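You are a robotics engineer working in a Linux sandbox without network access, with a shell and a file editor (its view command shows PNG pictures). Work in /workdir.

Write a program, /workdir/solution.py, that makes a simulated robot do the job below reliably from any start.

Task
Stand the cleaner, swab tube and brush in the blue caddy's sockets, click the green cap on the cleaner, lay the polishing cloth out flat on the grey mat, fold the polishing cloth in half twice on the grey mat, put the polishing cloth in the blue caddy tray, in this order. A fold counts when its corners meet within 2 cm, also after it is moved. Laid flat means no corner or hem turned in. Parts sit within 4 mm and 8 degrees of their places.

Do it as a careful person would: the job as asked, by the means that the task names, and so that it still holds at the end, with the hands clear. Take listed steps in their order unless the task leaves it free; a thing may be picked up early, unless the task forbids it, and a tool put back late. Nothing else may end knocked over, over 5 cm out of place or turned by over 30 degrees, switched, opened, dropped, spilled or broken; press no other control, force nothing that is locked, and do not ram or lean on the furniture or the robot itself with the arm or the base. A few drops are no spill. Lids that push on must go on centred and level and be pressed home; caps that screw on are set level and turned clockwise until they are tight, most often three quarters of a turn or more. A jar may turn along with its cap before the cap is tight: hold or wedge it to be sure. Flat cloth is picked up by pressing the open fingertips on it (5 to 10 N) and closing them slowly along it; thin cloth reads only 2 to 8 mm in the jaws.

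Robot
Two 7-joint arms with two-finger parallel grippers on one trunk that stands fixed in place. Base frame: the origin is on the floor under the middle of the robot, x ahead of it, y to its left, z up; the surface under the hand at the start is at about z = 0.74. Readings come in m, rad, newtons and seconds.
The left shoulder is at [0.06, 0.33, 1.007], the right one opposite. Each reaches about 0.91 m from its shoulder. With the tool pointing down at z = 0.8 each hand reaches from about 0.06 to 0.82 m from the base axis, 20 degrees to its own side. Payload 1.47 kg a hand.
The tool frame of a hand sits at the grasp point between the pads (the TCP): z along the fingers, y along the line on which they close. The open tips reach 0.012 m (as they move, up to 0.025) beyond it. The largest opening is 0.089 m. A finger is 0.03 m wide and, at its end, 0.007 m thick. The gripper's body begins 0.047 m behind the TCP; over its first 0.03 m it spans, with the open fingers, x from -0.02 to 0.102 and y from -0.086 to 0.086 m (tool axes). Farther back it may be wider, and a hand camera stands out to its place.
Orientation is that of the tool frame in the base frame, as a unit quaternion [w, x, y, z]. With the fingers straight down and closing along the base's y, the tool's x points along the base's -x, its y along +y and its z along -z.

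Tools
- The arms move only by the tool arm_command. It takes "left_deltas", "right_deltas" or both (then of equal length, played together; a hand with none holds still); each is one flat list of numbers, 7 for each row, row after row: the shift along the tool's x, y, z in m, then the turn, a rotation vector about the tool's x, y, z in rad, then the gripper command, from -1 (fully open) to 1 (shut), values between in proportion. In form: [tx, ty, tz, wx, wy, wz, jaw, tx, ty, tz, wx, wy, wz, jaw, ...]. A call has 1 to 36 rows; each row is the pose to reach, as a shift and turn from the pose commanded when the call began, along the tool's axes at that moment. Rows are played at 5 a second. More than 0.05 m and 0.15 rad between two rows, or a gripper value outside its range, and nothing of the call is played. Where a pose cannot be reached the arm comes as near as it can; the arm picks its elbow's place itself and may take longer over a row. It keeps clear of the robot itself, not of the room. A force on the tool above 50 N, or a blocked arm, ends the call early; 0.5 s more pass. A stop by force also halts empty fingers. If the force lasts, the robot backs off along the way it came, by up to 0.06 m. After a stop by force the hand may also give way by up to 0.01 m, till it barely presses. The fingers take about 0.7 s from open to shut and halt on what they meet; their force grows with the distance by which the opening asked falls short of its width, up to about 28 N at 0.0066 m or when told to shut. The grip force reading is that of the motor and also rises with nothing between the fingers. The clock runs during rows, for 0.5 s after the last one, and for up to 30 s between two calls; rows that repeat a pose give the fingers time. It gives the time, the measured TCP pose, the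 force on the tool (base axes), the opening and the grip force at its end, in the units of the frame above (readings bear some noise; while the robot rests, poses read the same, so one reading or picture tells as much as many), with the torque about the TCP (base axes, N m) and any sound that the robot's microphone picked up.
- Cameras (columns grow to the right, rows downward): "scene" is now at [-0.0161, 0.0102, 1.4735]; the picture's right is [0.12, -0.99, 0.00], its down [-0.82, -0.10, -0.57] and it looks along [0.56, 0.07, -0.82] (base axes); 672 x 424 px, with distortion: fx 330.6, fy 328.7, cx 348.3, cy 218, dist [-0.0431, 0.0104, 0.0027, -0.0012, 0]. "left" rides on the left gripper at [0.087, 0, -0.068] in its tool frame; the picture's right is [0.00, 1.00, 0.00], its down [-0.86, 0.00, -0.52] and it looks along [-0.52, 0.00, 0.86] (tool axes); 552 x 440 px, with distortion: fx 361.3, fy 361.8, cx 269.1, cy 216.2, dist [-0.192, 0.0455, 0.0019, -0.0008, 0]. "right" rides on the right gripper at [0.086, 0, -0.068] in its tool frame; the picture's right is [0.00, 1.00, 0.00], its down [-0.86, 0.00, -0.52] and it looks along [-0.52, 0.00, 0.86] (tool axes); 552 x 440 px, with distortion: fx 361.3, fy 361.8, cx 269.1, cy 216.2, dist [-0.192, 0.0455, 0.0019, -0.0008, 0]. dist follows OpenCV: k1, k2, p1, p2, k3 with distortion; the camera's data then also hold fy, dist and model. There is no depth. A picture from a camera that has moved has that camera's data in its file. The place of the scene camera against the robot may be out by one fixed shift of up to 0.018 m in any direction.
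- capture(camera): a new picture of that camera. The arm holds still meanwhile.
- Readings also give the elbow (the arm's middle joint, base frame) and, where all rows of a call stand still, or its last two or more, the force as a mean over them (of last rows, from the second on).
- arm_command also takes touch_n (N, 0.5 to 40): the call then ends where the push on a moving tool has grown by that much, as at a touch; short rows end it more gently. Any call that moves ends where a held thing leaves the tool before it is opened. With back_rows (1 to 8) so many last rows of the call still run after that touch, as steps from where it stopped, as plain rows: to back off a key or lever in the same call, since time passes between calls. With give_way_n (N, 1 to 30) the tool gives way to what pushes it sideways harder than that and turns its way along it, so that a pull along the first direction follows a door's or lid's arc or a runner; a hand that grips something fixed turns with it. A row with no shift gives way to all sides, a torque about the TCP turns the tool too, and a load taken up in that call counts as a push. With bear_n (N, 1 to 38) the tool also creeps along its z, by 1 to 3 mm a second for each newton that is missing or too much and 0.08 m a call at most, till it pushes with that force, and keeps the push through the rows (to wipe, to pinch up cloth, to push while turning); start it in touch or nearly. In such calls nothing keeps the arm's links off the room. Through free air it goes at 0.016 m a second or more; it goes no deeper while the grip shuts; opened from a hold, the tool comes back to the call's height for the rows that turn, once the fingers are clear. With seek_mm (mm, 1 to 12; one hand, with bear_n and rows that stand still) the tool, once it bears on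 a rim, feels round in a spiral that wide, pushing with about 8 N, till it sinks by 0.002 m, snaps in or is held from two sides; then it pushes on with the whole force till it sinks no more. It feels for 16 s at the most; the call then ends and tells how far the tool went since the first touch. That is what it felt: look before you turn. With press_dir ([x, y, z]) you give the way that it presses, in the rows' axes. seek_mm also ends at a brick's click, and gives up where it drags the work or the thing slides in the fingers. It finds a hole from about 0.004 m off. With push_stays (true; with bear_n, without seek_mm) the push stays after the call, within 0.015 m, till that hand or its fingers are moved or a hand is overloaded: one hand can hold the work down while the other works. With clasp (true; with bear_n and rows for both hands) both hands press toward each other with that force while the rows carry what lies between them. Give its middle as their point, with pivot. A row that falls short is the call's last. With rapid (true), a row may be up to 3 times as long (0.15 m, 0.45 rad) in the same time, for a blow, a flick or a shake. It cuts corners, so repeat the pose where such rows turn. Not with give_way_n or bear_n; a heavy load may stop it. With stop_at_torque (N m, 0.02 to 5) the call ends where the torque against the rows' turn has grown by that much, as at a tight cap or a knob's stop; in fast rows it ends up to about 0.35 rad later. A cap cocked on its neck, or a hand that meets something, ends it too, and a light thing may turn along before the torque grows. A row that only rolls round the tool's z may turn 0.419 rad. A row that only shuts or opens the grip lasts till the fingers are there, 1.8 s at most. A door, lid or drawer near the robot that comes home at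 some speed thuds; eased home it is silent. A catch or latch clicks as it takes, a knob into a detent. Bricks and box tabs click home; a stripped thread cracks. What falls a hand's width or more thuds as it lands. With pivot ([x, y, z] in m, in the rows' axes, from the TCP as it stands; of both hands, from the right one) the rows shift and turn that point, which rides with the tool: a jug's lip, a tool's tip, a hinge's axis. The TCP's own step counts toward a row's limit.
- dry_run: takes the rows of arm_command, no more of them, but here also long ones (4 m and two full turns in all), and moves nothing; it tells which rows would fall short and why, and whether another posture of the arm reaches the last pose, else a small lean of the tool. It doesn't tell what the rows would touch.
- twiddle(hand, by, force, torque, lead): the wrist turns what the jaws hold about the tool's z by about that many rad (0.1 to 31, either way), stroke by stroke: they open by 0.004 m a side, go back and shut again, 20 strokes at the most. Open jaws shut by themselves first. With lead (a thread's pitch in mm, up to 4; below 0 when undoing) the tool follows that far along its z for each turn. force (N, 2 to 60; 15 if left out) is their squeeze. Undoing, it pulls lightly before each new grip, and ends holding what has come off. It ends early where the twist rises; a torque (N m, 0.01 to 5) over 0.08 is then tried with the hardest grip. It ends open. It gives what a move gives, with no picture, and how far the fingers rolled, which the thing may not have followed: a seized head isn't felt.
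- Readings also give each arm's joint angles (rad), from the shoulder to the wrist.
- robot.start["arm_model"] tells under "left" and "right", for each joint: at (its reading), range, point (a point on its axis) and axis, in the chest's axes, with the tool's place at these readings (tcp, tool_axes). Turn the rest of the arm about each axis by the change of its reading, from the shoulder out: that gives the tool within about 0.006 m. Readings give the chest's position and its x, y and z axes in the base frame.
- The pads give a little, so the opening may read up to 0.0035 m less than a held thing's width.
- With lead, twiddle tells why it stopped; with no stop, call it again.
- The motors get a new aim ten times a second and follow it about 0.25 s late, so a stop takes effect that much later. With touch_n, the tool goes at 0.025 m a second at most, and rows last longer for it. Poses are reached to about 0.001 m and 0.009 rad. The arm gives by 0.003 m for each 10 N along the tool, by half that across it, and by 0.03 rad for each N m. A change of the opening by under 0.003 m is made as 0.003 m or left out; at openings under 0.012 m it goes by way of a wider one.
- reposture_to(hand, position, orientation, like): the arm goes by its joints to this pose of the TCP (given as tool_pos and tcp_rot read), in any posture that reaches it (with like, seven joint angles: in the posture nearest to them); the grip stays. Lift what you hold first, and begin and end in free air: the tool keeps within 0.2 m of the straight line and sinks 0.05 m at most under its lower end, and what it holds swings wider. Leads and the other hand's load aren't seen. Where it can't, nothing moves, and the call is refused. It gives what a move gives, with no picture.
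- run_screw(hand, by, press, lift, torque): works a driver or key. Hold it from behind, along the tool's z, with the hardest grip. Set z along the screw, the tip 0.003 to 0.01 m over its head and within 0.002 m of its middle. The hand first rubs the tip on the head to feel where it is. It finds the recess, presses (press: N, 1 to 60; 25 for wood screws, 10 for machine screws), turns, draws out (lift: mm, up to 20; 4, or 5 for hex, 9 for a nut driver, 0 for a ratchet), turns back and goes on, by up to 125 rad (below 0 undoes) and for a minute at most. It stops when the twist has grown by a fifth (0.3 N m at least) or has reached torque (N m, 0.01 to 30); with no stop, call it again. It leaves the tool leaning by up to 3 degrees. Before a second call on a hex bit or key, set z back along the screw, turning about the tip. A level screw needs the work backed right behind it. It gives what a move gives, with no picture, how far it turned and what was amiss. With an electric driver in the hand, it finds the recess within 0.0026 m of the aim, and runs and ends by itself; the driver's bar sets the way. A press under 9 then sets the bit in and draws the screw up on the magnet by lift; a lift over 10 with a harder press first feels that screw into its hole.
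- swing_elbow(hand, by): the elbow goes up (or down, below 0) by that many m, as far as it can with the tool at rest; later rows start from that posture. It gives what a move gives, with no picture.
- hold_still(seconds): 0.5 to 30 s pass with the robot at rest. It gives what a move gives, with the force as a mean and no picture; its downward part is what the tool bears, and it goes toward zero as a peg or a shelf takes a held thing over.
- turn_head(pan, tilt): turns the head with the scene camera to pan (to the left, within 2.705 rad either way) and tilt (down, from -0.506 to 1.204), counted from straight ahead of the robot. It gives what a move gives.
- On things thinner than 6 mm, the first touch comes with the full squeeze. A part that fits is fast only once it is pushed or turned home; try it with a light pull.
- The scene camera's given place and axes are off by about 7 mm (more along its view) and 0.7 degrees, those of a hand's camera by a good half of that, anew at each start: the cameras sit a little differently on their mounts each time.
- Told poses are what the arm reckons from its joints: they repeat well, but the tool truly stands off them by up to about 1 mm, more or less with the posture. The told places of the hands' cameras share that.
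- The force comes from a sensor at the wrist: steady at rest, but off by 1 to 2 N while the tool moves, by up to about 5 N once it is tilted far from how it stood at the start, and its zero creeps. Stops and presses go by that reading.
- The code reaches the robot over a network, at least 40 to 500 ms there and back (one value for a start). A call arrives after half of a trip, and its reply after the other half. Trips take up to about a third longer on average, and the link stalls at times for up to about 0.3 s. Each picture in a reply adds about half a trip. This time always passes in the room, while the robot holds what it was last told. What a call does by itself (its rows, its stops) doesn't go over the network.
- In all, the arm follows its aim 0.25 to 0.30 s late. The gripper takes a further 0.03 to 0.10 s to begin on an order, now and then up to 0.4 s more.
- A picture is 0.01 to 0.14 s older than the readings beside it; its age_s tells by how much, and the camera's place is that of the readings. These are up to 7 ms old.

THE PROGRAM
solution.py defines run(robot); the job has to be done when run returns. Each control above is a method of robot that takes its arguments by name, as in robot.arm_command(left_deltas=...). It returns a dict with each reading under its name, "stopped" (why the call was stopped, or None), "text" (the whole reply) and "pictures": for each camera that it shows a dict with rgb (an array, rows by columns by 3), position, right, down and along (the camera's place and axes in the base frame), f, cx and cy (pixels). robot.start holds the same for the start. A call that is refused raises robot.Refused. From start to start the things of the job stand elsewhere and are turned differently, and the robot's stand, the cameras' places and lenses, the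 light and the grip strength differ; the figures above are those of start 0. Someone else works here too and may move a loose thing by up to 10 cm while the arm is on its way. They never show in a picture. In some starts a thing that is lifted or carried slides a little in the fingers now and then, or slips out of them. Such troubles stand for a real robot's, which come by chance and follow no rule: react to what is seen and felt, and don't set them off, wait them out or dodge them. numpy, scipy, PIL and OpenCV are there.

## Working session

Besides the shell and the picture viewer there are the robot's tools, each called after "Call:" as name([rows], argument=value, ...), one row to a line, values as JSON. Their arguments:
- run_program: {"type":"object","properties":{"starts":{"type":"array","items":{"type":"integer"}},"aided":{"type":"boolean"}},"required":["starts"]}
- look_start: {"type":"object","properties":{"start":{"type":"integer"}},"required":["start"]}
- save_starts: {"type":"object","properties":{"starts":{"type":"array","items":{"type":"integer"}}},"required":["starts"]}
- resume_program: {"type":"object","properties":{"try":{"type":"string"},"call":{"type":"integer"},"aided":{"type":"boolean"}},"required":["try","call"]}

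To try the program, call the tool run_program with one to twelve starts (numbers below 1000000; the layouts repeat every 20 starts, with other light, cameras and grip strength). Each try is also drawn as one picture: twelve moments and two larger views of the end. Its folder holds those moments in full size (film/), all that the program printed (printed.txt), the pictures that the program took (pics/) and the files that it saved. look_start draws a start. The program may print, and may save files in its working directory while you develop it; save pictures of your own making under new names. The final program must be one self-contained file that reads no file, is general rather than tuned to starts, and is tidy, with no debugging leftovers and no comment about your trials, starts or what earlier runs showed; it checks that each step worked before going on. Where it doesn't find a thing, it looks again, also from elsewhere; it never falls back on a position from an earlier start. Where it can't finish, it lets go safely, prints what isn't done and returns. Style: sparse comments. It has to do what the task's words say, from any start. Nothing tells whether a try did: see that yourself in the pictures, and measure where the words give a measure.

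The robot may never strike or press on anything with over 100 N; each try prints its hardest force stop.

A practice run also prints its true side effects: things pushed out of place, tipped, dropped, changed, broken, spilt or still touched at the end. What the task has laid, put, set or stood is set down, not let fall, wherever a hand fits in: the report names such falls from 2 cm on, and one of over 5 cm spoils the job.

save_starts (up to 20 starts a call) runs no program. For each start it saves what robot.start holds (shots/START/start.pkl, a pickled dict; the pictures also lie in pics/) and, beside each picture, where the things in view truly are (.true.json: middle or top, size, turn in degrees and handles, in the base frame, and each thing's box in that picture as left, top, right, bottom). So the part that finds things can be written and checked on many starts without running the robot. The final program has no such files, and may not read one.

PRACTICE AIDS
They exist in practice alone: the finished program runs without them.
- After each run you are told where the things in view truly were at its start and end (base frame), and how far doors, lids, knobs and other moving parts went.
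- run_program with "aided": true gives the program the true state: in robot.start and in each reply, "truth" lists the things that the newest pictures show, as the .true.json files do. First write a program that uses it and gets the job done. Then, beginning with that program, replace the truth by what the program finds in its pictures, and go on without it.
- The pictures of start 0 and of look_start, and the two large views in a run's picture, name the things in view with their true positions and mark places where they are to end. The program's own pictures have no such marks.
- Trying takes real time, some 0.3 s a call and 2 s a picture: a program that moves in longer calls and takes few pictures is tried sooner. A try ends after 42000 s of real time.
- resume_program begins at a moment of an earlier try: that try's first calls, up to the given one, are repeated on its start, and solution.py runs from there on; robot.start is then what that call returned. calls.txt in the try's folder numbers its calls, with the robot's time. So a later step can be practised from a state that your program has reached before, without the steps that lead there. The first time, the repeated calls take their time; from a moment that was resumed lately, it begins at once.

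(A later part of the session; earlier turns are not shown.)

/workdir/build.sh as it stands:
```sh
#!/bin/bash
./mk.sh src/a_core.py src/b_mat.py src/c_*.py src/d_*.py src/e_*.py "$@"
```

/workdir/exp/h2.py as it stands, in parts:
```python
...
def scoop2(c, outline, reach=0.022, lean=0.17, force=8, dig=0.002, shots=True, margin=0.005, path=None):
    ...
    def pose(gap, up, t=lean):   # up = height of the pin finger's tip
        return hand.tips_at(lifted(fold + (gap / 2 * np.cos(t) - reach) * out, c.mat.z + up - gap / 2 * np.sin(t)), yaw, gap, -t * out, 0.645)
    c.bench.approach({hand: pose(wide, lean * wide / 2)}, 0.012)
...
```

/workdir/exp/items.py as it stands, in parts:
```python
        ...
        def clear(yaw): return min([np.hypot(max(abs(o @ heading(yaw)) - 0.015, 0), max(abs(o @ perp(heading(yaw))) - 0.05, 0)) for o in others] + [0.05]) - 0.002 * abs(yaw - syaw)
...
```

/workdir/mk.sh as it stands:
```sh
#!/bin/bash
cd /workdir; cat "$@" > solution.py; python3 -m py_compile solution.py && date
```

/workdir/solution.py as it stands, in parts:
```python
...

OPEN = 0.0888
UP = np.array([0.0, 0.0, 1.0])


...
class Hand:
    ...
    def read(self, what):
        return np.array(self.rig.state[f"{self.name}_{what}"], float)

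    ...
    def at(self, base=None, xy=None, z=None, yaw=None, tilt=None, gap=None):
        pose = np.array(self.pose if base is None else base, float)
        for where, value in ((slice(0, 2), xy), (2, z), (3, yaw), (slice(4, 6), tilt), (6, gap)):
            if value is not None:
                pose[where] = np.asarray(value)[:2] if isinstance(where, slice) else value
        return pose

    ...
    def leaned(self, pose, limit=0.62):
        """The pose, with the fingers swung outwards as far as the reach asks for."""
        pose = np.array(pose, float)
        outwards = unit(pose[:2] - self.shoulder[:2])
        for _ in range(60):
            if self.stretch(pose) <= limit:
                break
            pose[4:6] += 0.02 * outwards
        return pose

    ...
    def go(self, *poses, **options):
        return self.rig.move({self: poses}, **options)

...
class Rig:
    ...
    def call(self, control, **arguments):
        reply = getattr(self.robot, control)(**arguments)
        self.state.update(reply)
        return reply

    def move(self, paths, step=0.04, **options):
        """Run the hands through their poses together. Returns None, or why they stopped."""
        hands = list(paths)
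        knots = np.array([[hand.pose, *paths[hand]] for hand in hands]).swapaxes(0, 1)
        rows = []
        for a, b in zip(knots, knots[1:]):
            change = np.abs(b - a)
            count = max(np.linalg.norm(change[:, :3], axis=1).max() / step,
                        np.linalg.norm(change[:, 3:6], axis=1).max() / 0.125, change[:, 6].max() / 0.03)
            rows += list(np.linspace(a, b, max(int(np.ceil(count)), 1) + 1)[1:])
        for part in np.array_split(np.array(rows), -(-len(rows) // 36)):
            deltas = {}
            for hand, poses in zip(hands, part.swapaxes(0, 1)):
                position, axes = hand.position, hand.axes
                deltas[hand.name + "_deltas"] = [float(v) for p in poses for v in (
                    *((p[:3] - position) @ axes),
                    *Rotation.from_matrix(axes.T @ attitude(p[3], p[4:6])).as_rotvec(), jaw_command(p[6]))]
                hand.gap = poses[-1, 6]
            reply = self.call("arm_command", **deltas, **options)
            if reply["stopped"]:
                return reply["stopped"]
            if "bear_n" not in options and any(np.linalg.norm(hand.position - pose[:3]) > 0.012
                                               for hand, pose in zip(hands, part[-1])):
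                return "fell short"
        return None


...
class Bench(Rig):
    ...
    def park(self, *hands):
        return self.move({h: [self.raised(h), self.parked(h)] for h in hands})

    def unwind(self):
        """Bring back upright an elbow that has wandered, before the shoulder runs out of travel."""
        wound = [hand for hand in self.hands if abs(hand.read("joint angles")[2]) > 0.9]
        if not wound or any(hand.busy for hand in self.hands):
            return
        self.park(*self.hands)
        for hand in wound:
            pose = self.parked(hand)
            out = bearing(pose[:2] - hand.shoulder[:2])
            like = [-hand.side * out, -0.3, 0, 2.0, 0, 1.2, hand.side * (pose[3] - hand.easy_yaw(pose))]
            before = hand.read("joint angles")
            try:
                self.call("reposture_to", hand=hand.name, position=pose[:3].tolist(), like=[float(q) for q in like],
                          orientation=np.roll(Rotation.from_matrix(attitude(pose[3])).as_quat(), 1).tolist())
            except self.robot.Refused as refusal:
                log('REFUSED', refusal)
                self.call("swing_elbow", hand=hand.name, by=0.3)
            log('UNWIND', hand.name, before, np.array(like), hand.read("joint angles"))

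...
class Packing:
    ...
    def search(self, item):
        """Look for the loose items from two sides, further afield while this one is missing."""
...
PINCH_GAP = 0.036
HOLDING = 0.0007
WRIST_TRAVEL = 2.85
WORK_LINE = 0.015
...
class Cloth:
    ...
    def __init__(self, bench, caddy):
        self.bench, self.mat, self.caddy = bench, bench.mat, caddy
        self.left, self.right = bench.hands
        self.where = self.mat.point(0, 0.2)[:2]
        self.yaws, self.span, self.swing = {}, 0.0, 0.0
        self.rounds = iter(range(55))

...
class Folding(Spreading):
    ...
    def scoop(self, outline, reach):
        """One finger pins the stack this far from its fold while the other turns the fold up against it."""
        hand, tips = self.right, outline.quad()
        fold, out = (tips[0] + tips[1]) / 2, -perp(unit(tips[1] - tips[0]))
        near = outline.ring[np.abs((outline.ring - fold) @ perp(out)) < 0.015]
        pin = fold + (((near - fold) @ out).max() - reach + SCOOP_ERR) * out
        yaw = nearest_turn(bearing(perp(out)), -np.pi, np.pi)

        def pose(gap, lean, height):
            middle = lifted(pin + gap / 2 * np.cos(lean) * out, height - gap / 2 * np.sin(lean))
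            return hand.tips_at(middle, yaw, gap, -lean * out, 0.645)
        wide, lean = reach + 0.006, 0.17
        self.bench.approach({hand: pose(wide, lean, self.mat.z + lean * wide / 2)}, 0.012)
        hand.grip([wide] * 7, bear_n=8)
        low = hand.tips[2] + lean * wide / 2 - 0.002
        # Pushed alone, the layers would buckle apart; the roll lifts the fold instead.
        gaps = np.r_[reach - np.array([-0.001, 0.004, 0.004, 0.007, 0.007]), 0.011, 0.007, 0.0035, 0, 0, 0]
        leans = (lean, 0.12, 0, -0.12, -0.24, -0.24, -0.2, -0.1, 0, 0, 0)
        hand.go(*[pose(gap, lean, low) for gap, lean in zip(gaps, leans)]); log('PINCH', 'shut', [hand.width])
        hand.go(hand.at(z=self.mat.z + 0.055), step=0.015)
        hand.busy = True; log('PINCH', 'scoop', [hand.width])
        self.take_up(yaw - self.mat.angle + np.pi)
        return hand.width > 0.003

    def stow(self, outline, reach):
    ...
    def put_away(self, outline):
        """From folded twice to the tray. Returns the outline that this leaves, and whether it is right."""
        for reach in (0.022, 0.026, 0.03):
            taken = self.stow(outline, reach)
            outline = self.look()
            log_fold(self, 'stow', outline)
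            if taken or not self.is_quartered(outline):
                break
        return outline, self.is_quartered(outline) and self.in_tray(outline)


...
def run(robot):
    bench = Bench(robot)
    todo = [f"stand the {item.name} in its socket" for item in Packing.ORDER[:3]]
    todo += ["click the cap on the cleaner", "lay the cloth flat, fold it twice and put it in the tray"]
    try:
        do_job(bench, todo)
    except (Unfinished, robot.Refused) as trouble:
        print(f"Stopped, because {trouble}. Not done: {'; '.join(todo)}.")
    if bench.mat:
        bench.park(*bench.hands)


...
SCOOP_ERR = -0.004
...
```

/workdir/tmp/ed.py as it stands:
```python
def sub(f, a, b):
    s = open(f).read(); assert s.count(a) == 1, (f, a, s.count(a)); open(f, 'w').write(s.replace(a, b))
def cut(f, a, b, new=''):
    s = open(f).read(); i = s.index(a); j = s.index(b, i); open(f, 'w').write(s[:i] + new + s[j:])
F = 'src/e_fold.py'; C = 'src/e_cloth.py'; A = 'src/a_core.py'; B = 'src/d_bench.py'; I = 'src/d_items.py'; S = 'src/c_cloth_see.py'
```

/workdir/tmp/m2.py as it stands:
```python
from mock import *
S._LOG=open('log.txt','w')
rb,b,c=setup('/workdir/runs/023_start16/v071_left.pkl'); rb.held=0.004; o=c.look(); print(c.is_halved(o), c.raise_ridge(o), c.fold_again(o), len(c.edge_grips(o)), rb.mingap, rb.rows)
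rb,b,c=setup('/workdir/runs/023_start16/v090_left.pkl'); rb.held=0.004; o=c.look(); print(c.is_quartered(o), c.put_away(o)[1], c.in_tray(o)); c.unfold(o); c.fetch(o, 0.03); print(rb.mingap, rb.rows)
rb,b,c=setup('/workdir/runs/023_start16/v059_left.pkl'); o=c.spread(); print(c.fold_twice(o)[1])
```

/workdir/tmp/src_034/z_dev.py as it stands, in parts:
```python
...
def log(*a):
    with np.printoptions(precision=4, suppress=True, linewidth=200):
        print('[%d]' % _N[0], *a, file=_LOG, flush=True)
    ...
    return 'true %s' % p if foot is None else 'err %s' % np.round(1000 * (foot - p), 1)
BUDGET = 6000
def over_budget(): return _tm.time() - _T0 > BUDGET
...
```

```bash
cd /workdir; python - <<'E'
exec(open('tmp/ed.py').read())
sub(F, " - reach + SCOOP_ERR)", " - reach)")
sub(F, "wide, lean = reach + 0.006, 0.17", "wide, lean = 0.028, 0.17")
sub(F, "gaps = np.r_[reach - np.array([-0.001, 0.004, 0.004, 0.007, 0.007]), 0.011, 0.007, 0.0035, 0, 0, 0]", "gaps = (0.023, 0.018, 0.018, 0.015, 0.015, 0.011, 0.007, 0.0035, 0, 0, 0)")
sub(F, "for reach in (0.022, 0.026, 0.03):", "for reach in (0.02, 0.022, 0.024, 0.026):")
sub(F, "return hand.width > 0.003\n", "return hand.width > 0.0028\n")
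sub(A, """            reply = self.call("arm_command", **deltas, **options)
""", """            try:
                reply = self.call("arm_command", **deltas, **options)
            except self.robot.Refused as refusal:
                return str(refusal)
""")
sub(B, """            before = hand.read("joint angles")
""", "")
sub(B, """            except self.robot.Refused as refusal:
                log('REFUSED', refusal)
""", """            except self.robot.Refused:
                log('REFUSED')
""")
sub(B, "log('UNWIND', hand.name, before, np.array(like), hand.read(\"joint angles\"))", "log('UNWIND', hand.name)")
sub(B, """    def unwind(self):""", '''    def withdraw(self):
        """Set down whatever is still held, and take the hands clear."""
        for hand in self.hands:
            if hand.gap == 0 and hand.width > HOLDING:
                hand.go(hand.at(z=self.mat.z + 0.03), step=0.005, touch_n=3)
                hand.go(hand.at(gap=hand.width + 0.02))
        self.park(*self.hands)

    def unwind(self):''')
sub(C, "HOLDING = 0.0007\n", "")
sub(A, "OPEN = 0.0888\n", "OPEN = 0.0888\nHOLDING = 0.0007\n")
sub(F, "bench.park(*bench.hands)", "bench.withdraw()")
sub(C, "range(55)", "range(60)")
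sub('src/z_dev.py', "BUDGET = 6000", "BUDGET = 7500")
E
cat > final.sh <<'E'
#!/bin/bash
./build.sh > /dev/null
python - <<'P'
import re, ast
out = []
for line in open('solution.py').read().split('\n'):
    if line.rstrip().endswith('# DEV') or re.match(r'\s*log(_spread|_fold)?\(', line): continue
    out.append(re.sub(r'; log(_spread|_fold)?\(.*$', '', line))
text = '\n'.join(out).rstrip() + '\n'
ast.parse(text)
assert not re.search(r'\blog\(|TRUTH|true_foot|truth|DEV|over_budget', text)
open('solution.py', 'w').write(text)
P
python -m pyflakes solution.py 2>/dev/null; wc -l solution.py; awk 'length > 125' solution.py | wc -l
E
chmod +x final.sh; ./final.sh; ./build.sh src/z_dev.py; cd tmp; python m2.py; cd ..
```

```text
1605 solution.py
6
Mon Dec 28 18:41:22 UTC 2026
True True True 1 0.35621013159001347 155
True False False
0.18599544747372365 350
FalseTraceback (most recent call last):
  File "<stdin>", line 8, in <module>
AssertionError
```

```bash
cd /workdir; ./build.sh >/dev/null; grep -n "log(\|TRUTH\|true_foot\|truth\|DEV" solution.py | grep -v "^[0-9]*: *log(\|; log(" | cut -c1-160; ./build.sh src/z_dev.py
```

```text
286:    light = np.log(plan.mean(-1) + 5)
414:    light = np.log(plan.mean(-1) + 5)
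645:    image = cv2.GaussianBlur(np.log(view.rgb + np.float32(20)), (0, 0), blur)
1375:            if over_budget(): break  # DEV
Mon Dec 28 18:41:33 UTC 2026
```

Call:
run_program(starts=[132,133,137,140,147,122,123,124,125,128,129,130], aided=true)

```text
start 132: the program ran to its end; ended at 645 s after 219 calls; force stops 0; side effects: none; picture: runs/041_start132/film.png
truly, at the start (base frame, m): screen cleaner middle [0.412, -0.252, 0.791], turned -108.0 degrees; swab tube middle [0.41, -0.394, 0.779], turned -85.0 degrees; dust brush middle [0.439, -0.466, 0.79], turned -92.0 degrees; cleaner cap middle [0.419, -0.32, 0.754], turned -71.0 degrees; polishing cloth middle [0.569, 0.145, 0.756], its own corners [[0.523, 0.128, 0.741], [0.561, 0.062, 0.753], [0.688, 0.193, 0.741], [0.523, 0.198, 0.741]], 28% lying open; grey mat top [0.57, -0.06, 0.74], turned -90.0 degrees; blue caddy tray top [0.575, -0.365, 0.744], turned -90.0 degrees; cleaning caddy middle [0.603, -0.365, 0.756], turned -90.0 degrees; dead battery middle [0.466, 0.338, 0.742], turned -90.0 degrees; bench supply middle [0.596, -0.63, 0.81], turned -90.0 degrees; red test lead middle [0.43, -0.666, 0.743]; black test lead middle [0.325, -0.666, 0.743]
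truly, at the end (base frame, m): screen cleaner middle [0.7, -0.29, 0.795], turned 171.0 degrees; swab tube middle [0.7, -0.359, 0.783], turned -78.0 degrees; dust brush middle [0.7, -0.422, 0.794], turned -92.0 degrees; cleaner cap middle [0.7, -0.29, 0.837], turned -74.0 degrees; polishing cloth middle [0.567, -0.357, 0.749], its own corners [[0.497, -0.285, 0.747], [0.5, -0.29, 0.763], [0.496, -0.3, 0.745], [0.501, -0.284, 0.746]], 25% lying open; grey mat top [0.57, -0.06, 0.74], turned -90.0 degrees; blue caddy tray top [0.572, -0.357, 0.744], turned -90.0 degrees; dead battery middle [0.466, 0.338, 0.742], turned -90.0 degrees; smartphone cover middle [0.485, 0.42, 0.744], turned -90.0 degrees; bench supply middle [0.596, -0.63, 0.81], turned -90.0 degrees; black test lead middle [0.325, -0.666, 0.743]; red test lead middle [0.43, -0.666, 0.743]; cleaning caddy middle [0.6, -0.356, 0.756], turned -90.0 degrees; coil plate middle [0.605, 0.42, 0.743], turned -90.0 degrees; connector bracket middle [0.675, 0.42, 0.742], turned -90.0 degrees

start 133: the program ran to its end; ended at 566 s after 209 calls; force stops 0; side effects: none; picture: runs/041_start133/film.png
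truly, at the start (base frame, m): screen cleaner middle [0.357, -0.076, 0.791], turned -83.0 degrees; swab tube middle [0.359, -0.183, 0.779], turned -101.0 degrees; dust brush middle [0.357, -0.244, 0.79], turned -53.0 degrees; cleaner cap middle [0.387, -0.132, 0.754], turned -86.0 degrees; polishing cloth middle [0.512, 0.389, 0.757], its own corners [[0.47, 0.344, 0.741], [0.539, 0.306, 0.756], [0.599, 0.487, 0.741], [0.444, 0.404, 0.755]], 30% lying open; grey mat top [0.52, 0.14, 0.74], turned -90.0 degrees; blue caddy tray top [0.525, -0.165, 0.744], turned -90.0 degrees; cleaning caddy middle [0.553, -0.165, 0.756], turned -90.0 degrees; bench supply middle [0.545, -0.43, 0.81], turned -90.0 degrees; dead battery middle [0.417, 0.538, 0.742], turned -90.0 degrees
truly, at the end (base frame, m): screen cleaner middle [0.648, -0.101, 0.795], turned 166.0 degrees; swab tube middle [0.648, -0.17, 0.783], turned 76.0 degrees; dust brush middle [0.647, -0.232, 0.794], turned -50.0 degrees; cleaner cap middle [0.648, -0.101, 0.837], turned -87.0 degrees; polishing cloth middle [0.517, -0.166, 0.748], its own corners [[0.454, -0.094, 0.745], [0.45, -0.097, 0.745], [0.451, -0.095, 0.755], [0.454, -0.09, 0.756]], 26% lying open; grey mat top [0.52, 0.14, 0.74], turned -90.0 degrees; blue caddy tray top [0.52, -0.166, 0.744], turned -90.0 degrees; dead battery middle [0.417, 0.538, 0.742], turned -90.0 degrees; smartphone cover middle [0.435, 0.62, 0.744], turned -90.0 degrees; bench supply middle [0.545, -0.43, 0.81], turned -90.0 degrees; cleaning caddy middle [0.548, -0.166, 0.756], turned -90.0 degrees; coil plate middle [0.555, 0.62, 0.743], turned -90.0 degrees; red test lead middle [0.38, -0.467, 0.743]; black test lead middle [0.275, -0.466, 0.743]; connector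 bracket middle [0.625, 0.62, 0.742], turned -90.0 degrees; new battery middle [0.427, 0.875, 0.754], turned -90.0 degrees

start 137: the program ran to its end; ended at 509 s after 204 calls; force stops 0; side effects: none; picture: runs/041_start137/film.png
truly, at the start (base frame, m): screen cleaner middle [0.342, -0.255, 0.791], turned -141.0 degrees; swab tube middle [0.389, -0.398, 0.779], turned 104.0 degrees; dust brush middle [0.336, -0.435, 0.79], turned -92.0 degrees; cleaner cap middle [0.344, -0.329, 0.754], turned -74.0 degrees; polishing cloth middle [0.574, 0.15, 0.758], its own corners [[0.52, 0.123, 0.741], [0.585, 0.059, 0.752], [0.663, 0.223, 0.741], [0.529, 0.188, 0.743]], 26% lying open; grey mat top [0.52, -0.06, 0.74], turned -90.0 degrees; blue caddy tray top [0.525, -0.365, 0.744], turned -90.0 degrees; bench supply middle [0.546, -0.63, 0.81], turned -90.0 degrees; cleaning caddy middle [0.553, -0.365, 0.756], turned -90.0 degrees; red test lead middle [0.38, -0.666, 0.743]
truly, at the end (base frame, m): screen cleaner middle [0.654, -0.299, 0.795], turned 149.0 degrees; swab tube middle [0.654, -0.367, 0.783], turned 123.0 degrees; dust brush middle [0.654, -0.431, 0.794], turned -99.0 degrees; cleaner cap middle [0.654, -0.299, 0.837], turned -126.0 degrees; polishing cloth middle [0.52, -0.362, 0.748], its own corners [[0.453, -0.289, 0.746], [0.453, -0.295, 0.745], [0.449, -0.295, 0.749], [0.45, -0.289, 0.748]], 26% lying open; grey mat top [0.52, -0.06, 0.74], turned -90.0 degrees; blue caddy tray top [0.526, -0.365, 0.744], turned -90.0 degrees; dead battery middle [0.416, 0.338, 0.742], turned -90.0 degrees; smartphone cover middle [0.435, 0.42, 0.744], turned -90.0 degrees; bench supply middle [0.546, -0.63, 0.81], turned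 -90.0 degrees; cleaning caddy middle [0.554, -0.365, 0.756], turned -90.0 degrees; coil plate middle [0.555, 0.42, 0.743], turned -90.0 degrees; red test lead middle [0.38, -0.666, 0.743]; black test lead middle [0.275, -0.666, 0.743]; connector bracket middle [0.625, 0.42, 0.742], turned -90.0 degrees; new battery middle [0.426, 0.675, 0.754], turned -90.0 degrees

start 140: the program ran to its end; ended at 688 s after 239 calls; force stops 0; side effects: none; picture: runs/041_start140/film.png
truly, at the start (base frame, m): screen cleaner middle [0.37, -0.151, 0.791], turned -142.0 degrees; swab tube middle [0.369, -0.209, 0.779], turned -95.0 degrees; dust brush middle [0.379, -0.258, 0.79], turned -109.0 degrees; cleaner cap middle [0.378, -0.349, 0.754], turned -97.0 degrees; polishing cloth middle [0.536, 0.263, 0.756], its own corners [[0.495, 0.224, 0.741], [0.555, 0.179, 0.755], [0.592, 0.328, 0.743], [0.468, 0.287, 0.741]], 27% lying open; grey mat top [0.52, 0.04, 0.74], turned -90.0 degrees; blue caddy tray top [0.525, -0.265, 0.744], turned -90.0 degrees; cleaning caddy middle [0.553, -0.265, 0.756], turned -90.0 degrees; bench supply middle [0.546, -0.53, 0.81], turned -90.0 degrees
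truly, at the end (base frame, m): screen cleaner middle [0.649, -0.191, 0.795], turned 130.0 degrees; swab tube middle [0.649, -0.26, 0.783], turned 78.0 degrees; dust brush middle [0.648, -0.323, 0.794], turned -128.0 degrees; cleaner cap middle [0.649, -0.191, 0.837], turned -106.0 degrees; polishing cloth middle [0.519, -0.252, 0.748], its own corners [[0.452, -0.18, 0.747], [0.45, -0.183, 0.747], [0.449, -0.183, 0.762], [0.451, -0.179, 0.749]], 26% lying open; grey mat top [0.52, 0.04, 0.74], turned -90.0 degrees; blue caddy tray top [0.521, -0.256, 0.744], turned -91.0 degrees; dead battery middle [0.416, 0.438, 0.742], turned -90.0 degrees; smartphone cover middle [0.435, 0.52, 0.744], turned -90.0 degrees; bench supply middle [0.546, -0.53, 0.81], turned -90.0 degrees; cleaning caddy middle [0.549, -0.256, 0.756], turned -91.0 degrees; coil plate middle [0.555, 0.52, 0.743], turned -90.0 degrees; red test lead middle [0.38, -0.566, 0.743]; black test lead middle [0.275, -0.566, 0.743]; connector bracket middle [0.625, 0.52, 0.742], turned -90.0 degrees; new battery middle [0.426, 0.775, 0.754], turned -90.0 degrees

start 147: the program ran to its end; ended at 650 s after 234 calls; force stops 0; side effects: none; picture: runs/041_start147/film.png
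truly, at the start (base frame, m): screen cleaner middle [0.435, -0.113, 0.791], turned -132.0 degrees; swab tube middle [0.382, -0.188, 0.779], turned -85.0 degrees; dust brush middle [0.441, -0.308, 0.79], turned -93.0 degrees; cleaner cap middle [0.435, -0.177, 0.754], turned -52.0 degrees; polishing cloth middle [0.584, 0.313, 0.757], its own corners [[0.542, 0.283, 0.741], [0.589, 0.221, 0.754], [0.686, 0.385, 0.741], [0.533, 0.351, 0.749]], 26% lying open; grey mat top [0.57, 0.09, 0.74], turned -90.0 degrees; blue caddy tray top [0.575, -0.215, 0.744], turned -90.0 degrees; cleaning caddy middle [0.603, -0.215, 0.756], turned -90.0 degrees; dead battery middle [0.466, 0.488, 0.742], turned -90.0 degrees; bench supply middle [0.596, -0.48, 0.81], turned -90.0 degrees
truly, at the end (base frame, m): screen cleaner middle [0.704, -0.148, 0.795], turned 142.0 degrees; swab tube middle [0.703, -0.218, 0.783], turned -159.0 degrees; dust brush middle [0.703, -0.28, 0.794], turned -94.0 degrees; cleaner cap middle [0.704, -0.148, 0.837], turned -50.0 degrees; polishing cloth middle [0.573, -0.211, 0.748], its own corners [[0.504, -0.143, 0.752], [0.51, -0.141, 0.745], [0.505, -0.14, 0.746], [0.504, -0.138, 0.747]], 26% lying open; grey mat top [0.57, 0.09, 0.74], turned -90.0 degrees; blue caddy tray top [0.576, -0.214, 0.744], turned -90.0 degrees; dead battery middle [0.466, 0.488, 0.742], turned -90.0 degrees; smartphone cover middle [0.485, 0.57, 0.744], turned -90.0 degrees; bench supply middle [0.596, -0.48, 0.81], turned -90.0 degrees; red test lead middle [0.43, -0.516, 0.743]; black test lead middle [0.325, -0.516, 0.743]; cleaning caddy middle [0.604, -0.214, 0.756], turned -90.0 degrees; coil plate middle [0.605, 0.57, 0.743], turned -90.0 degrees; connector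 bracket middle [0.675, 0.57, 0.742], turned -90.0 degrees

start 122: the program ran to its end; ended at 511 s after 208 calls; force stops 0; side effects: none; picture: runs/041_start122/film.png
truly, at the start (base frame, m): screen cleaner middle [0.334, -0.077, 0.791], turned -174.0 degrees; swab tube middle [0.319, 0.024, 0.779], turned 59.0 degrees; dust brush middle [0.353, -0.272, 0.79], turned -119.0 degrees; cleaner cap middle [0.386, -0.15, 0.754], turned 160.0 degrees; polishing cloth middle [0.481, 0.357, 0.756], its own corners [[0.452, 0.328, 0.741], [0.505, 0.28, 0.752], [0.574, 0.447, 0.741], [0.433, 0.388, 0.741]], 25% lying open; grey mat top [0.52, 0.14, 0.74], turned -90.0 degrees; blue caddy tray top [0.525, -0.165, 0.744], turned -90.0 degrees; cleaning caddy middle [0.553, -0.165, 0.756], turned -90.0 degrees; bench supply middle [0.545, -0.43, 0.81], turned -90.0 degrees; dead battery middle [0.417, 0.538, 0.742], turned -90.0 degrees
truly, at the end (base frame, m): screen cleaner middle [0.653, -0.099, 0.795], turned -169.0 degrees; swab tube middle [0.654, -0.168, 0.783], turned 41.0 degrees; dust brush middle [0.653, -0.231, 0.794], turned -122.0 degrees; cleaner cap middle [0.653, -0.099, 0.837], turned 145.0 degrees; polishing cloth middle [0.522, -0.161, 0.748], its own corners [[0.445, -0.098, 0.745], [0.455, -0.088, 0.747], [0.454, -0.086, 0.749], [0.459, -0.094, 0.763]], 26% lying open; grey mat top [0.52, 0.14, 0.74], turned -90.0 degrees; blue caddy tray top [0.525, -0.165, 0.744], turned -90.0 degrees; dead battery middle [0.417, 0.538, 0.742], turned -90.0 degrees; smartphone cover middle [0.435, 0.62, 0.744], turned -90.0 degrees; bench supply middle [0.545, -0.43, 0.81], turned -90.0 degrees; cleaning caddy middle [0.553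, -0.165, 0.756], turned -90.0 degrees; coil plate middle [0.555, 0.62, 0.743], turned -90.0 degrees; red test lead middle [0.38, -0.467, 0.743]; black test lead middle [0.275, -0.466, 0.743]; connector bracket middle [0.625, 0.62, 0.742], turned -90.0 degrees; new battery middle [0.427, 0.875, 0.754], turned -90.0 degrees

start 123: the program ran to its end; ended at 1492 s after 495 calls; force stops 0; side effects: none; picture: runs/041_start123/film.png
truly, at the start (base frame, m): screen cleaner middle [0.314, -0.329, 0.791], turned 24.0 degrees; swab tube middle [0.331, -0.442, 0.779], turned 94.0 degrees; dust brush middle [0.327, -0.396, 0.79], turned -88.0 degrees; polishing cloth middle [0.501, 0.234, 0.756], its own corners [[0.453, 0.215, 0.741], [0.491, 0.149, 0.754], [0.616, 0.293, 0.741], [0.463, 0.289, 0.741]], 26% lying open; grey mat top [0.47, -0.01, 0.74], turned -90.0 degrees; blue caddy tray top [0.475, -0.315, 0.744], turned -90.0 degrees; bench supply middle [0.496, -0.58, 0.81], turned -90.0 degrees; cleaning caddy middle [0.503, -0.315, 0.756], turned -90.0 degrees; red test lead middle [0.33, -0.616, 0.743]; bench meter middle [0.5, -0.75, 0.79], turned -90.0 degrees
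truly, at the end (base frame, m): screen cleaner middle [0.599, -0.244, 0.795], turned -64.0 degrees; swab tube middle [0.598, -0.313, 0.783], turned 60.0 degrees; dust brush middle [0.597, -0.376, 0.794], turned -56.0 degrees; cleaner cap middle [0.599, -0.244, 0.837], turned 131.0 degrees; polishing cloth middle [0.548, 0.049, 0.747], its own corners [[0.507, -0.125, 0.753], [0.421, 0.145, 0.741], [0.511, 0.142, 0.754], [0.516, -0.032, 0.753]], 49% lying open; grey mat top [0.47, -0.01, 0.74], turned -90.0 degrees; blue caddy tray top [0.47, -0.309, 0.744], turned -91.0 degrees; dead battery middle [0.366, 0.388, 0.742], turned -90.0 degrees; smartphone cover middle [0.385, 0.47, 0.744], turned -90.0 degrees; bench supply middle [0.496, -0.58, 0.81], turned -90.0 degrees; cleaning caddy middle [0.498, -0.309, 0.756], turned -91.0 degrees; coil plate middle [0.505, 0.47, 0.743], turned -90.0 degrees; connector bracket middle [0.575, 0.47, 0.742], turned -90.0 degrees; red test lead middle [0.33, -0.616, 0.743]; black test lead middle [0.225, -0.616, 0.743]; bench meter middle [0.5, -0.75, 0.79], turned -90.0 degrees
Stopped, because the cloth is not laid flat. Not done: lay the cloth flat, fold it twice and put it in the tray.

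start 124: the program ran to its end; ended at 534 s after 217 calls; force stops 0; side effects: none; picture: runs/041_start124/film.png
truly, at the start (base frame, m): screen cleaner middle [0.359, -0.248, 0.791], turned 18.0 degrees; swab tube middle [0.356, -0.167, 0.779], turned -74.0 degrees; dust brush middle [0.331, -0.349, 0.79], turned -80.0 degrees; cleaner cap middle [0.369, -0.304, 0.754], turned 9.0 degrees; polishing cloth middle [0.563, 0.293, 0.757], its own corners [[0.515, 0.271, 0.741], [0.558, 0.207, 0.742], [0.631, 0.341, 0.741], [0.507, 0.336, 0.741]], 25% lying open; grey mat top [0.52, 0.04, 0.74], turned -90.0 degrees; blue caddy tray top [0.525, -0.265, 0.744], turned -90.0 degrees; cleaning caddy middle [0.553, -0.265, 0.756], turned -90.0 degrees; bench supply middle [0.546, -0.53, 0.81], turned -90.0 degrees; dead battery middle [0.416, 0.438, 0.742], turned -90.0 degrees; red test lead middle [0.38, -0.566, 0.743]; black test lead middle [0.275, -0.566, 0.743]
truly, at the end (base frame, m): screen cleaner middle [0.647, -0.18, 0.795], turned -103.0 degrees; swab tube middle [0.647, -0.249, 0.783], turned -57.0 degrees; dust brush middle [0.645, -0.312, 0.794], turned -46.0 degrees; cleaner cap middle [0.647, -0.18, 0.837], turned 8.0 degrees; polishing cloth middle [0.515, -0.24, 0.748], its own corners [[0.443, -0.172, 0.745], [0.448, -0.167, 0.746], [0.448, -0.166, 0.747], [0.447, -0.17, 0.752]], 26% lying open; grey mat top [0.52, 0.04, 0.74], turned -90.0 degrees; blue caddy tray top [0.519, -0.244, 0.744], turned -91.0 degrees; dead battery middle [0.416, 0.438, 0.742], turned -90.0 degrees; smartphone cover middle [0.435, 0.52, 0.744], turned -90.0 degrees; bench supply middle [0.546, -0.53, 0.81], turned -90.0 degrees; cleaning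 caddy middle [0.547, -0.244, 0.756], turned -91.0 degrees; coil plate middle [0.555, 0.52, 0.743], turned -90.0 degrees; red test lead middle [0.38, -0.566, 0.743]; black test lead middle [0.275, -0.566, 0.743]; connector bracket middle [0.625, 0.52, 0.742], turned -90.0 degrees; new battery middle [0.426, 0.775, 0.754], turned -90.0 degrees

start 125: the program ran to its end; ended at 542 s after 207 calls; force stops 0; side effects: none; picture: runs/041_start125/film.png
truly, at the start (base frame, m): screen cleaner middle [0.324, -0.28, 0.791], turned -158.0 degrees; swab tube middle [0.302, -0.218, 0.779], turned -124.0 degrees; dust brush middle [0.33, -0.348, 0.79], turned -97.0 degrees; cleaner cap middle [0.314, -0.417, 0.754], turned 96.0 degrees; polishing cloth middle [0.446, 0.241, 0.756], its own corners [[0.394, 0.224, 0.741], [0.416, 0.157, 0.748], [0.576, 0.285, 0.741], [0.393, 0.288, 0.741]], 29% lying open; grey mat top [0.47, -0.01, 0.74], turned -90.0 degrees; blue caddy tray top [0.475, -0.315, 0.744], turned -90.0 degrees; bench supply middle [0.495, -0.58, 0.81], turned -90.0 degrees; cleaning caddy middle [0.503, -0.315, 0.756], turned -90.0 degrees; red test lead middle [0.33, -0.617, 0.743]; dead battery middle [0.367, 0.388, 0.742], turned -90.0 degrees; bench meter middle [0.5, -0.75, 0.79], turned -90.0 degrees; smartphone cover middle [0.385, 0.47, 0.744], turned -90.0 degrees; coil plate middle [0.505, 0.47, 0.743], turned -90.0 degrees
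truly, at the end (base frame, m): screen cleaner middle [0.604, -0.249, 0.795], turned -106.0 degrees; swab tube middle [0.604, -0.318, 0.783], turned -124.0 degrees; dust brush middle [0.604, -0.381, 0.794], turned -115.0 degrees; cleaner cap middle [0.604, -0.249, 0.837], turned -109.0 degrees; polishing cloth middle [0.473, -0.311, 0.748], its own corners [[0.404, -0.24, 0.746], [0.406, -0.24, 0.748], [0.403, -0.241, 0.749], [0.402, -0.245, 0.745]], 27% lying open; grey mat top [0.47, -0.01, 0.74], turned -90.0 degrees; blue caddy tray top [0.476, -0.315, 0.744], turned -90.0 degrees; dead battery middle [0.367, 0.388, 0.742], turned -90.0 degrees; smartphone cover middle [0.385, 0.47, 0.744], turned -90.0 degrees; bench supply middle [0.495, -0.58, 0.81], turned -90.0 degrees; cleaning caddy middle [0.504, -0.315, 0.756], turned -90.0 degrees; coil plate middle [0.505, 0.47, 0.743], turned -90.0 degrees; connector bracket middle [0.575, 0.47, 0.742], turned -90.0 degrees; red test lead middle [0.33, -0.617, 0.743]; black test lead middle [0.225, -0.616, 0.743]; bench meter middle [0.5, -0.75, 0.79], turned -90.0 degrees

start 128: the program ran to its end; ended at 1428 s after 481 calls; force stops 0; side effects: none; picture: runs/041_start128/film.png
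truly, at the start (base frame, m): screen cleaner middle [0.36, -0.214, 0.791], turned -105.0 degrees; swab tube middle [0.37, -0.386, 0.779], turned -115.0 degrees; dust brush middle [0.391, -0.314, 0.79], turned -104.0 degrees; cleaner cap middle [0.335, -0.276, 0.754], turned -22.0 degrees; polishing cloth middle [0.533, 0.274, 0.757], its own corners [[0.48, 0.249, 0.741], [0.52, 0.183, 0.76], [0.663, 0.321, 0.741], [0.492, 0.326, 0.759]], 28% lying open; grey mat top [0.52, 0.04, 0.74], turned -90.0 degrees; blue caddy tray top [0.525, -0.265, 0.744], turned -90.0 degrees; cleaning caddy middle [0.553, -0.265, 0.756], turned -90.0 degrees; bench supply middle [0.546, -0.53, 0.81], turned -90.0 degrees; red test lead middle [0.38, -0.566, 0.743]
truly, at the end (base frame, m): screen cleaner middle [0.654, -0.198, 0.795], turned -161.0 degrees; swab tube middle [0.654, -0.268, 0.783], turned -116.0 degrees; dust brush middle [0.654, -0.33, 0.794], turned -146.0 degrees; cleaner cap middle [0.654, -0.199, 0.838], turned -9.0 degrees; polishing cloth middle [0.563, 0.096, 0.746], its own corners [[0.514, -0.069, 0.741], [0.507, 0.0, 0.744], [0.534, 0.244, 0.741], [0.485, 0.215, 0.759]], 50% lying open; grey mat top [0.52, 0.04, 0.74], turned -90.0 degrees; blue caddy tray top [0.526, -0.264, 0.744], turned -90.0 degrees; dead battery middle [0.416, 0.438, 0.742], turned -90.0 degrees; smartphone cover middle [0.435, 0.52, 0.744], turned -90.0 degrees; bench supply middle [0.546, -0.53, 0.81], turned -90.0 degrees; cleaning caddy middle [0.554, -0.264, 0.756], turned -90.0 degrees; coil plate middle [0.555, 0.52, 0.743], turned -90.0 degrees; red test lead middle [0.38, -0.566, 0.743]; black test lead middle [0.275, -0.566, 0.743]; connector bracket middle [0.625,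 0.52, 0.742], turned -90.0 degrees; new battery middle [0.426, 0.775, 0.754], turned -90.0 degrees
Stopped, because the cloth is not laid flat. Not done: lay the cloth flat, fold it twice and put it in the tray.

start 129: the program ran to its end; ended at 713 s after 249 calls; force stops 0; side effects: none; picture: runs/041_start129/film.png
truly, at the start (base frame, m): screen cleaner middle [0.386, -0.17, 0.791], turned -119.0 degrees; swab tube middle [0.34, -0.36, 0.779], turned 8.0 degrees; dust brush middle [0.347, -0.302, 0.79], turned -75.0 degrees; cleaner cap middle [0.37, -0.23, 0.754], turned 20.0 degrees; polishing cloth middle [0.462, 0.274, 0.757], its own corners [[0.43, 0.241, 0.741], [0.48, 0.194, 0.757], [0.569, 0.355, 0.741], [0.412, 0.306, 0.744]], 26% lying open; grey mat top [0.52, 0.04, 0.74], turned -90.0 degrees; blue caddy tray top [0.525, -0.265, 0.744], turned -90.0 degrees; cleaning caddy middle [0.553, -0.265, 0.756], turned -90.0 degrees; bench supply middle [0.546, -0.53, 0.81], turned -90.0 degrees; red test lead middle [0.38, -0.566, 0.743]; black test lead middle [0.275, -0.566, 0.743]; dead battery middle [0.416, 0.438, 0.742], turned -90.0 degrees; bench meter middle [0.55, -0.7, 0.79], turned -90.0 degrees
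truly, at the end (base frame, m): screen cleaner middle [0.648, -0.188, 0.795], turned 168.0 degrees; swab tube middle [0.648, -0.257, 0.783], turned 10.0 degrees; dust brush middle [0.648, -0.32, 0.794], turned -76.0 degrees; cleaner cap middle [0.648, -0.188, 0.837], turned 35.0 degrees; polishing cloth middle [0.516, -0.249, 0.748], its own corners [[0.443, -0.184, 0.745], [0.448, -0.184, 0.75], [0.452, -0.175, 0.75], [0.449, -0.175, 0.745]], 27% lying open; grey mat top [0.52, 0.04, 0.74], turned -90.0 degrees; blue caddy tray top [0.52, -0.253, 0.744], turned -90.0 degrees; dead battery middle [0.416, 0.438, 0.742], turned -90.0 degrees; smartphone cover middle [0.435, 0.52, 0.744], turned -90.0 degrees; bench supply middle [0.546, -0.53, 0.81], turned -90.0 degrees; cleaning caddy middle [0.548, -0.253, 0.756], turned -90.0 degrees; coil plate middle [0.555, 0.52, 0.743], turned -90.0 degrees; red test lead middle [0.38, -0.566, 0.743]; black test lead middle [0.275, -0.566, 0.743]; connector bracket middle [0.625, 0.52, 0.742], turned -90.0 degrees; new battery middle [0.426, 0.775, 0.754], turned -90.0 degrees

start 130: the program ran to its end; ended at 504 s after 187 calls; force stops 0; side effects: none; picture: runs/041_start130/film.png
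truly, at the start (base frame, m): screen cleaner middle [0.313, -0.189, 0.791], turned -40.0 degrees; swab tube middle [0.374, -0.369, 0.779], turned -124.0 degrees; dust brush middle [0.374, -0.463, 0.79], turned -110.0 degrees; cleaner cap middle [0.351, -0.26, 0.754], turned -159.0 degrees; polishing cloth middle [0.486, 0.166, 0.757], its own corners [[0.439, 0.134, 0.741], [0.491, 0.079, 0.754], [0.604, 0.237, 0.741], [0.433, 0.212, 0.741]], 28% lying open; grey mat top [0.52, -0.06, 0.74], turned -90.0 degrees; blue caddy tray top [0.525, -0.365, 0.744], turned -90.0 degrees; black test lead middle [0.275, -0.666, 0.743]; red test lead middle [0.38, -0.666, 0.743]; black banana plug middle [0.253, -0.813, 0.746], turned -180.0 degrees; black banana plug middle [0.297, -0.813, 0.746], turned -180.0 degrees; red banana plug middle [0.358, -0.813, 0.746], turned -180.0 degrees; red banana plug middle [0.402, -0.813, 0.746], turned -180.0 degrees; bench supply middle [0.546, -0.63, 0.81], turned -90.0 degrees; bench meter middle [0.55, -0.8, 0.79], turned -90.0 degrees; dead battery middle [0.416, 0.338, 0.742], turned -90.0 degrees
truly, at the end (base frame, m): screen cleaner middle [0.653, -0.298, 0.795], turned -13.0 degrees; swab tube middle [0.653, -0.367, 0.783], turned -150.0 degrees; dust brush middle [0.654, -0.429, 0.794], turned -109.0 degrees; cleaner cap middle [0.653, -0.298, 0.837], turned 179.0 degrees; polishing cloth middle [0.522, -0.362, 0.748], its own corners [[0.454, -0.289, 0.747], [0.453, -0.297, 0.745], [0.452, -0.291, 0.752], [0.455, -0.288, 0.749]], 26% lying open; grey mat top [0.52, -0.06, 0.74], turned -90.0 degrees; blue caddy tray top [0.526, -0.364, 0.744], turned -90.0 degrees; dead battery middle [0.416, 0.338, 0.742], turned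 -90.0 degrees; smartphone cover middle [0.435, 0.42, 0.744], turned -90.0 degrees; bench supply middle [0.546, -0.63, 0.81], turned -90.0 degrees; cleaning caddy middle [0.554, -0.364, 0.756], turned -90.0 degrees; coil plate middle [0.555, 0.42, 0.743], turned -90.0 degrees; red test lead middle [0.38, -0.666, 0.743]; black test lead middle [0.275, -0.666, 0.743]; connector bracket middle [0.625, 0.42, 0.742], turned -90.0 degrees; new battery middle [0.426, 0.675, 0.754], turned -90.0 degrees
```

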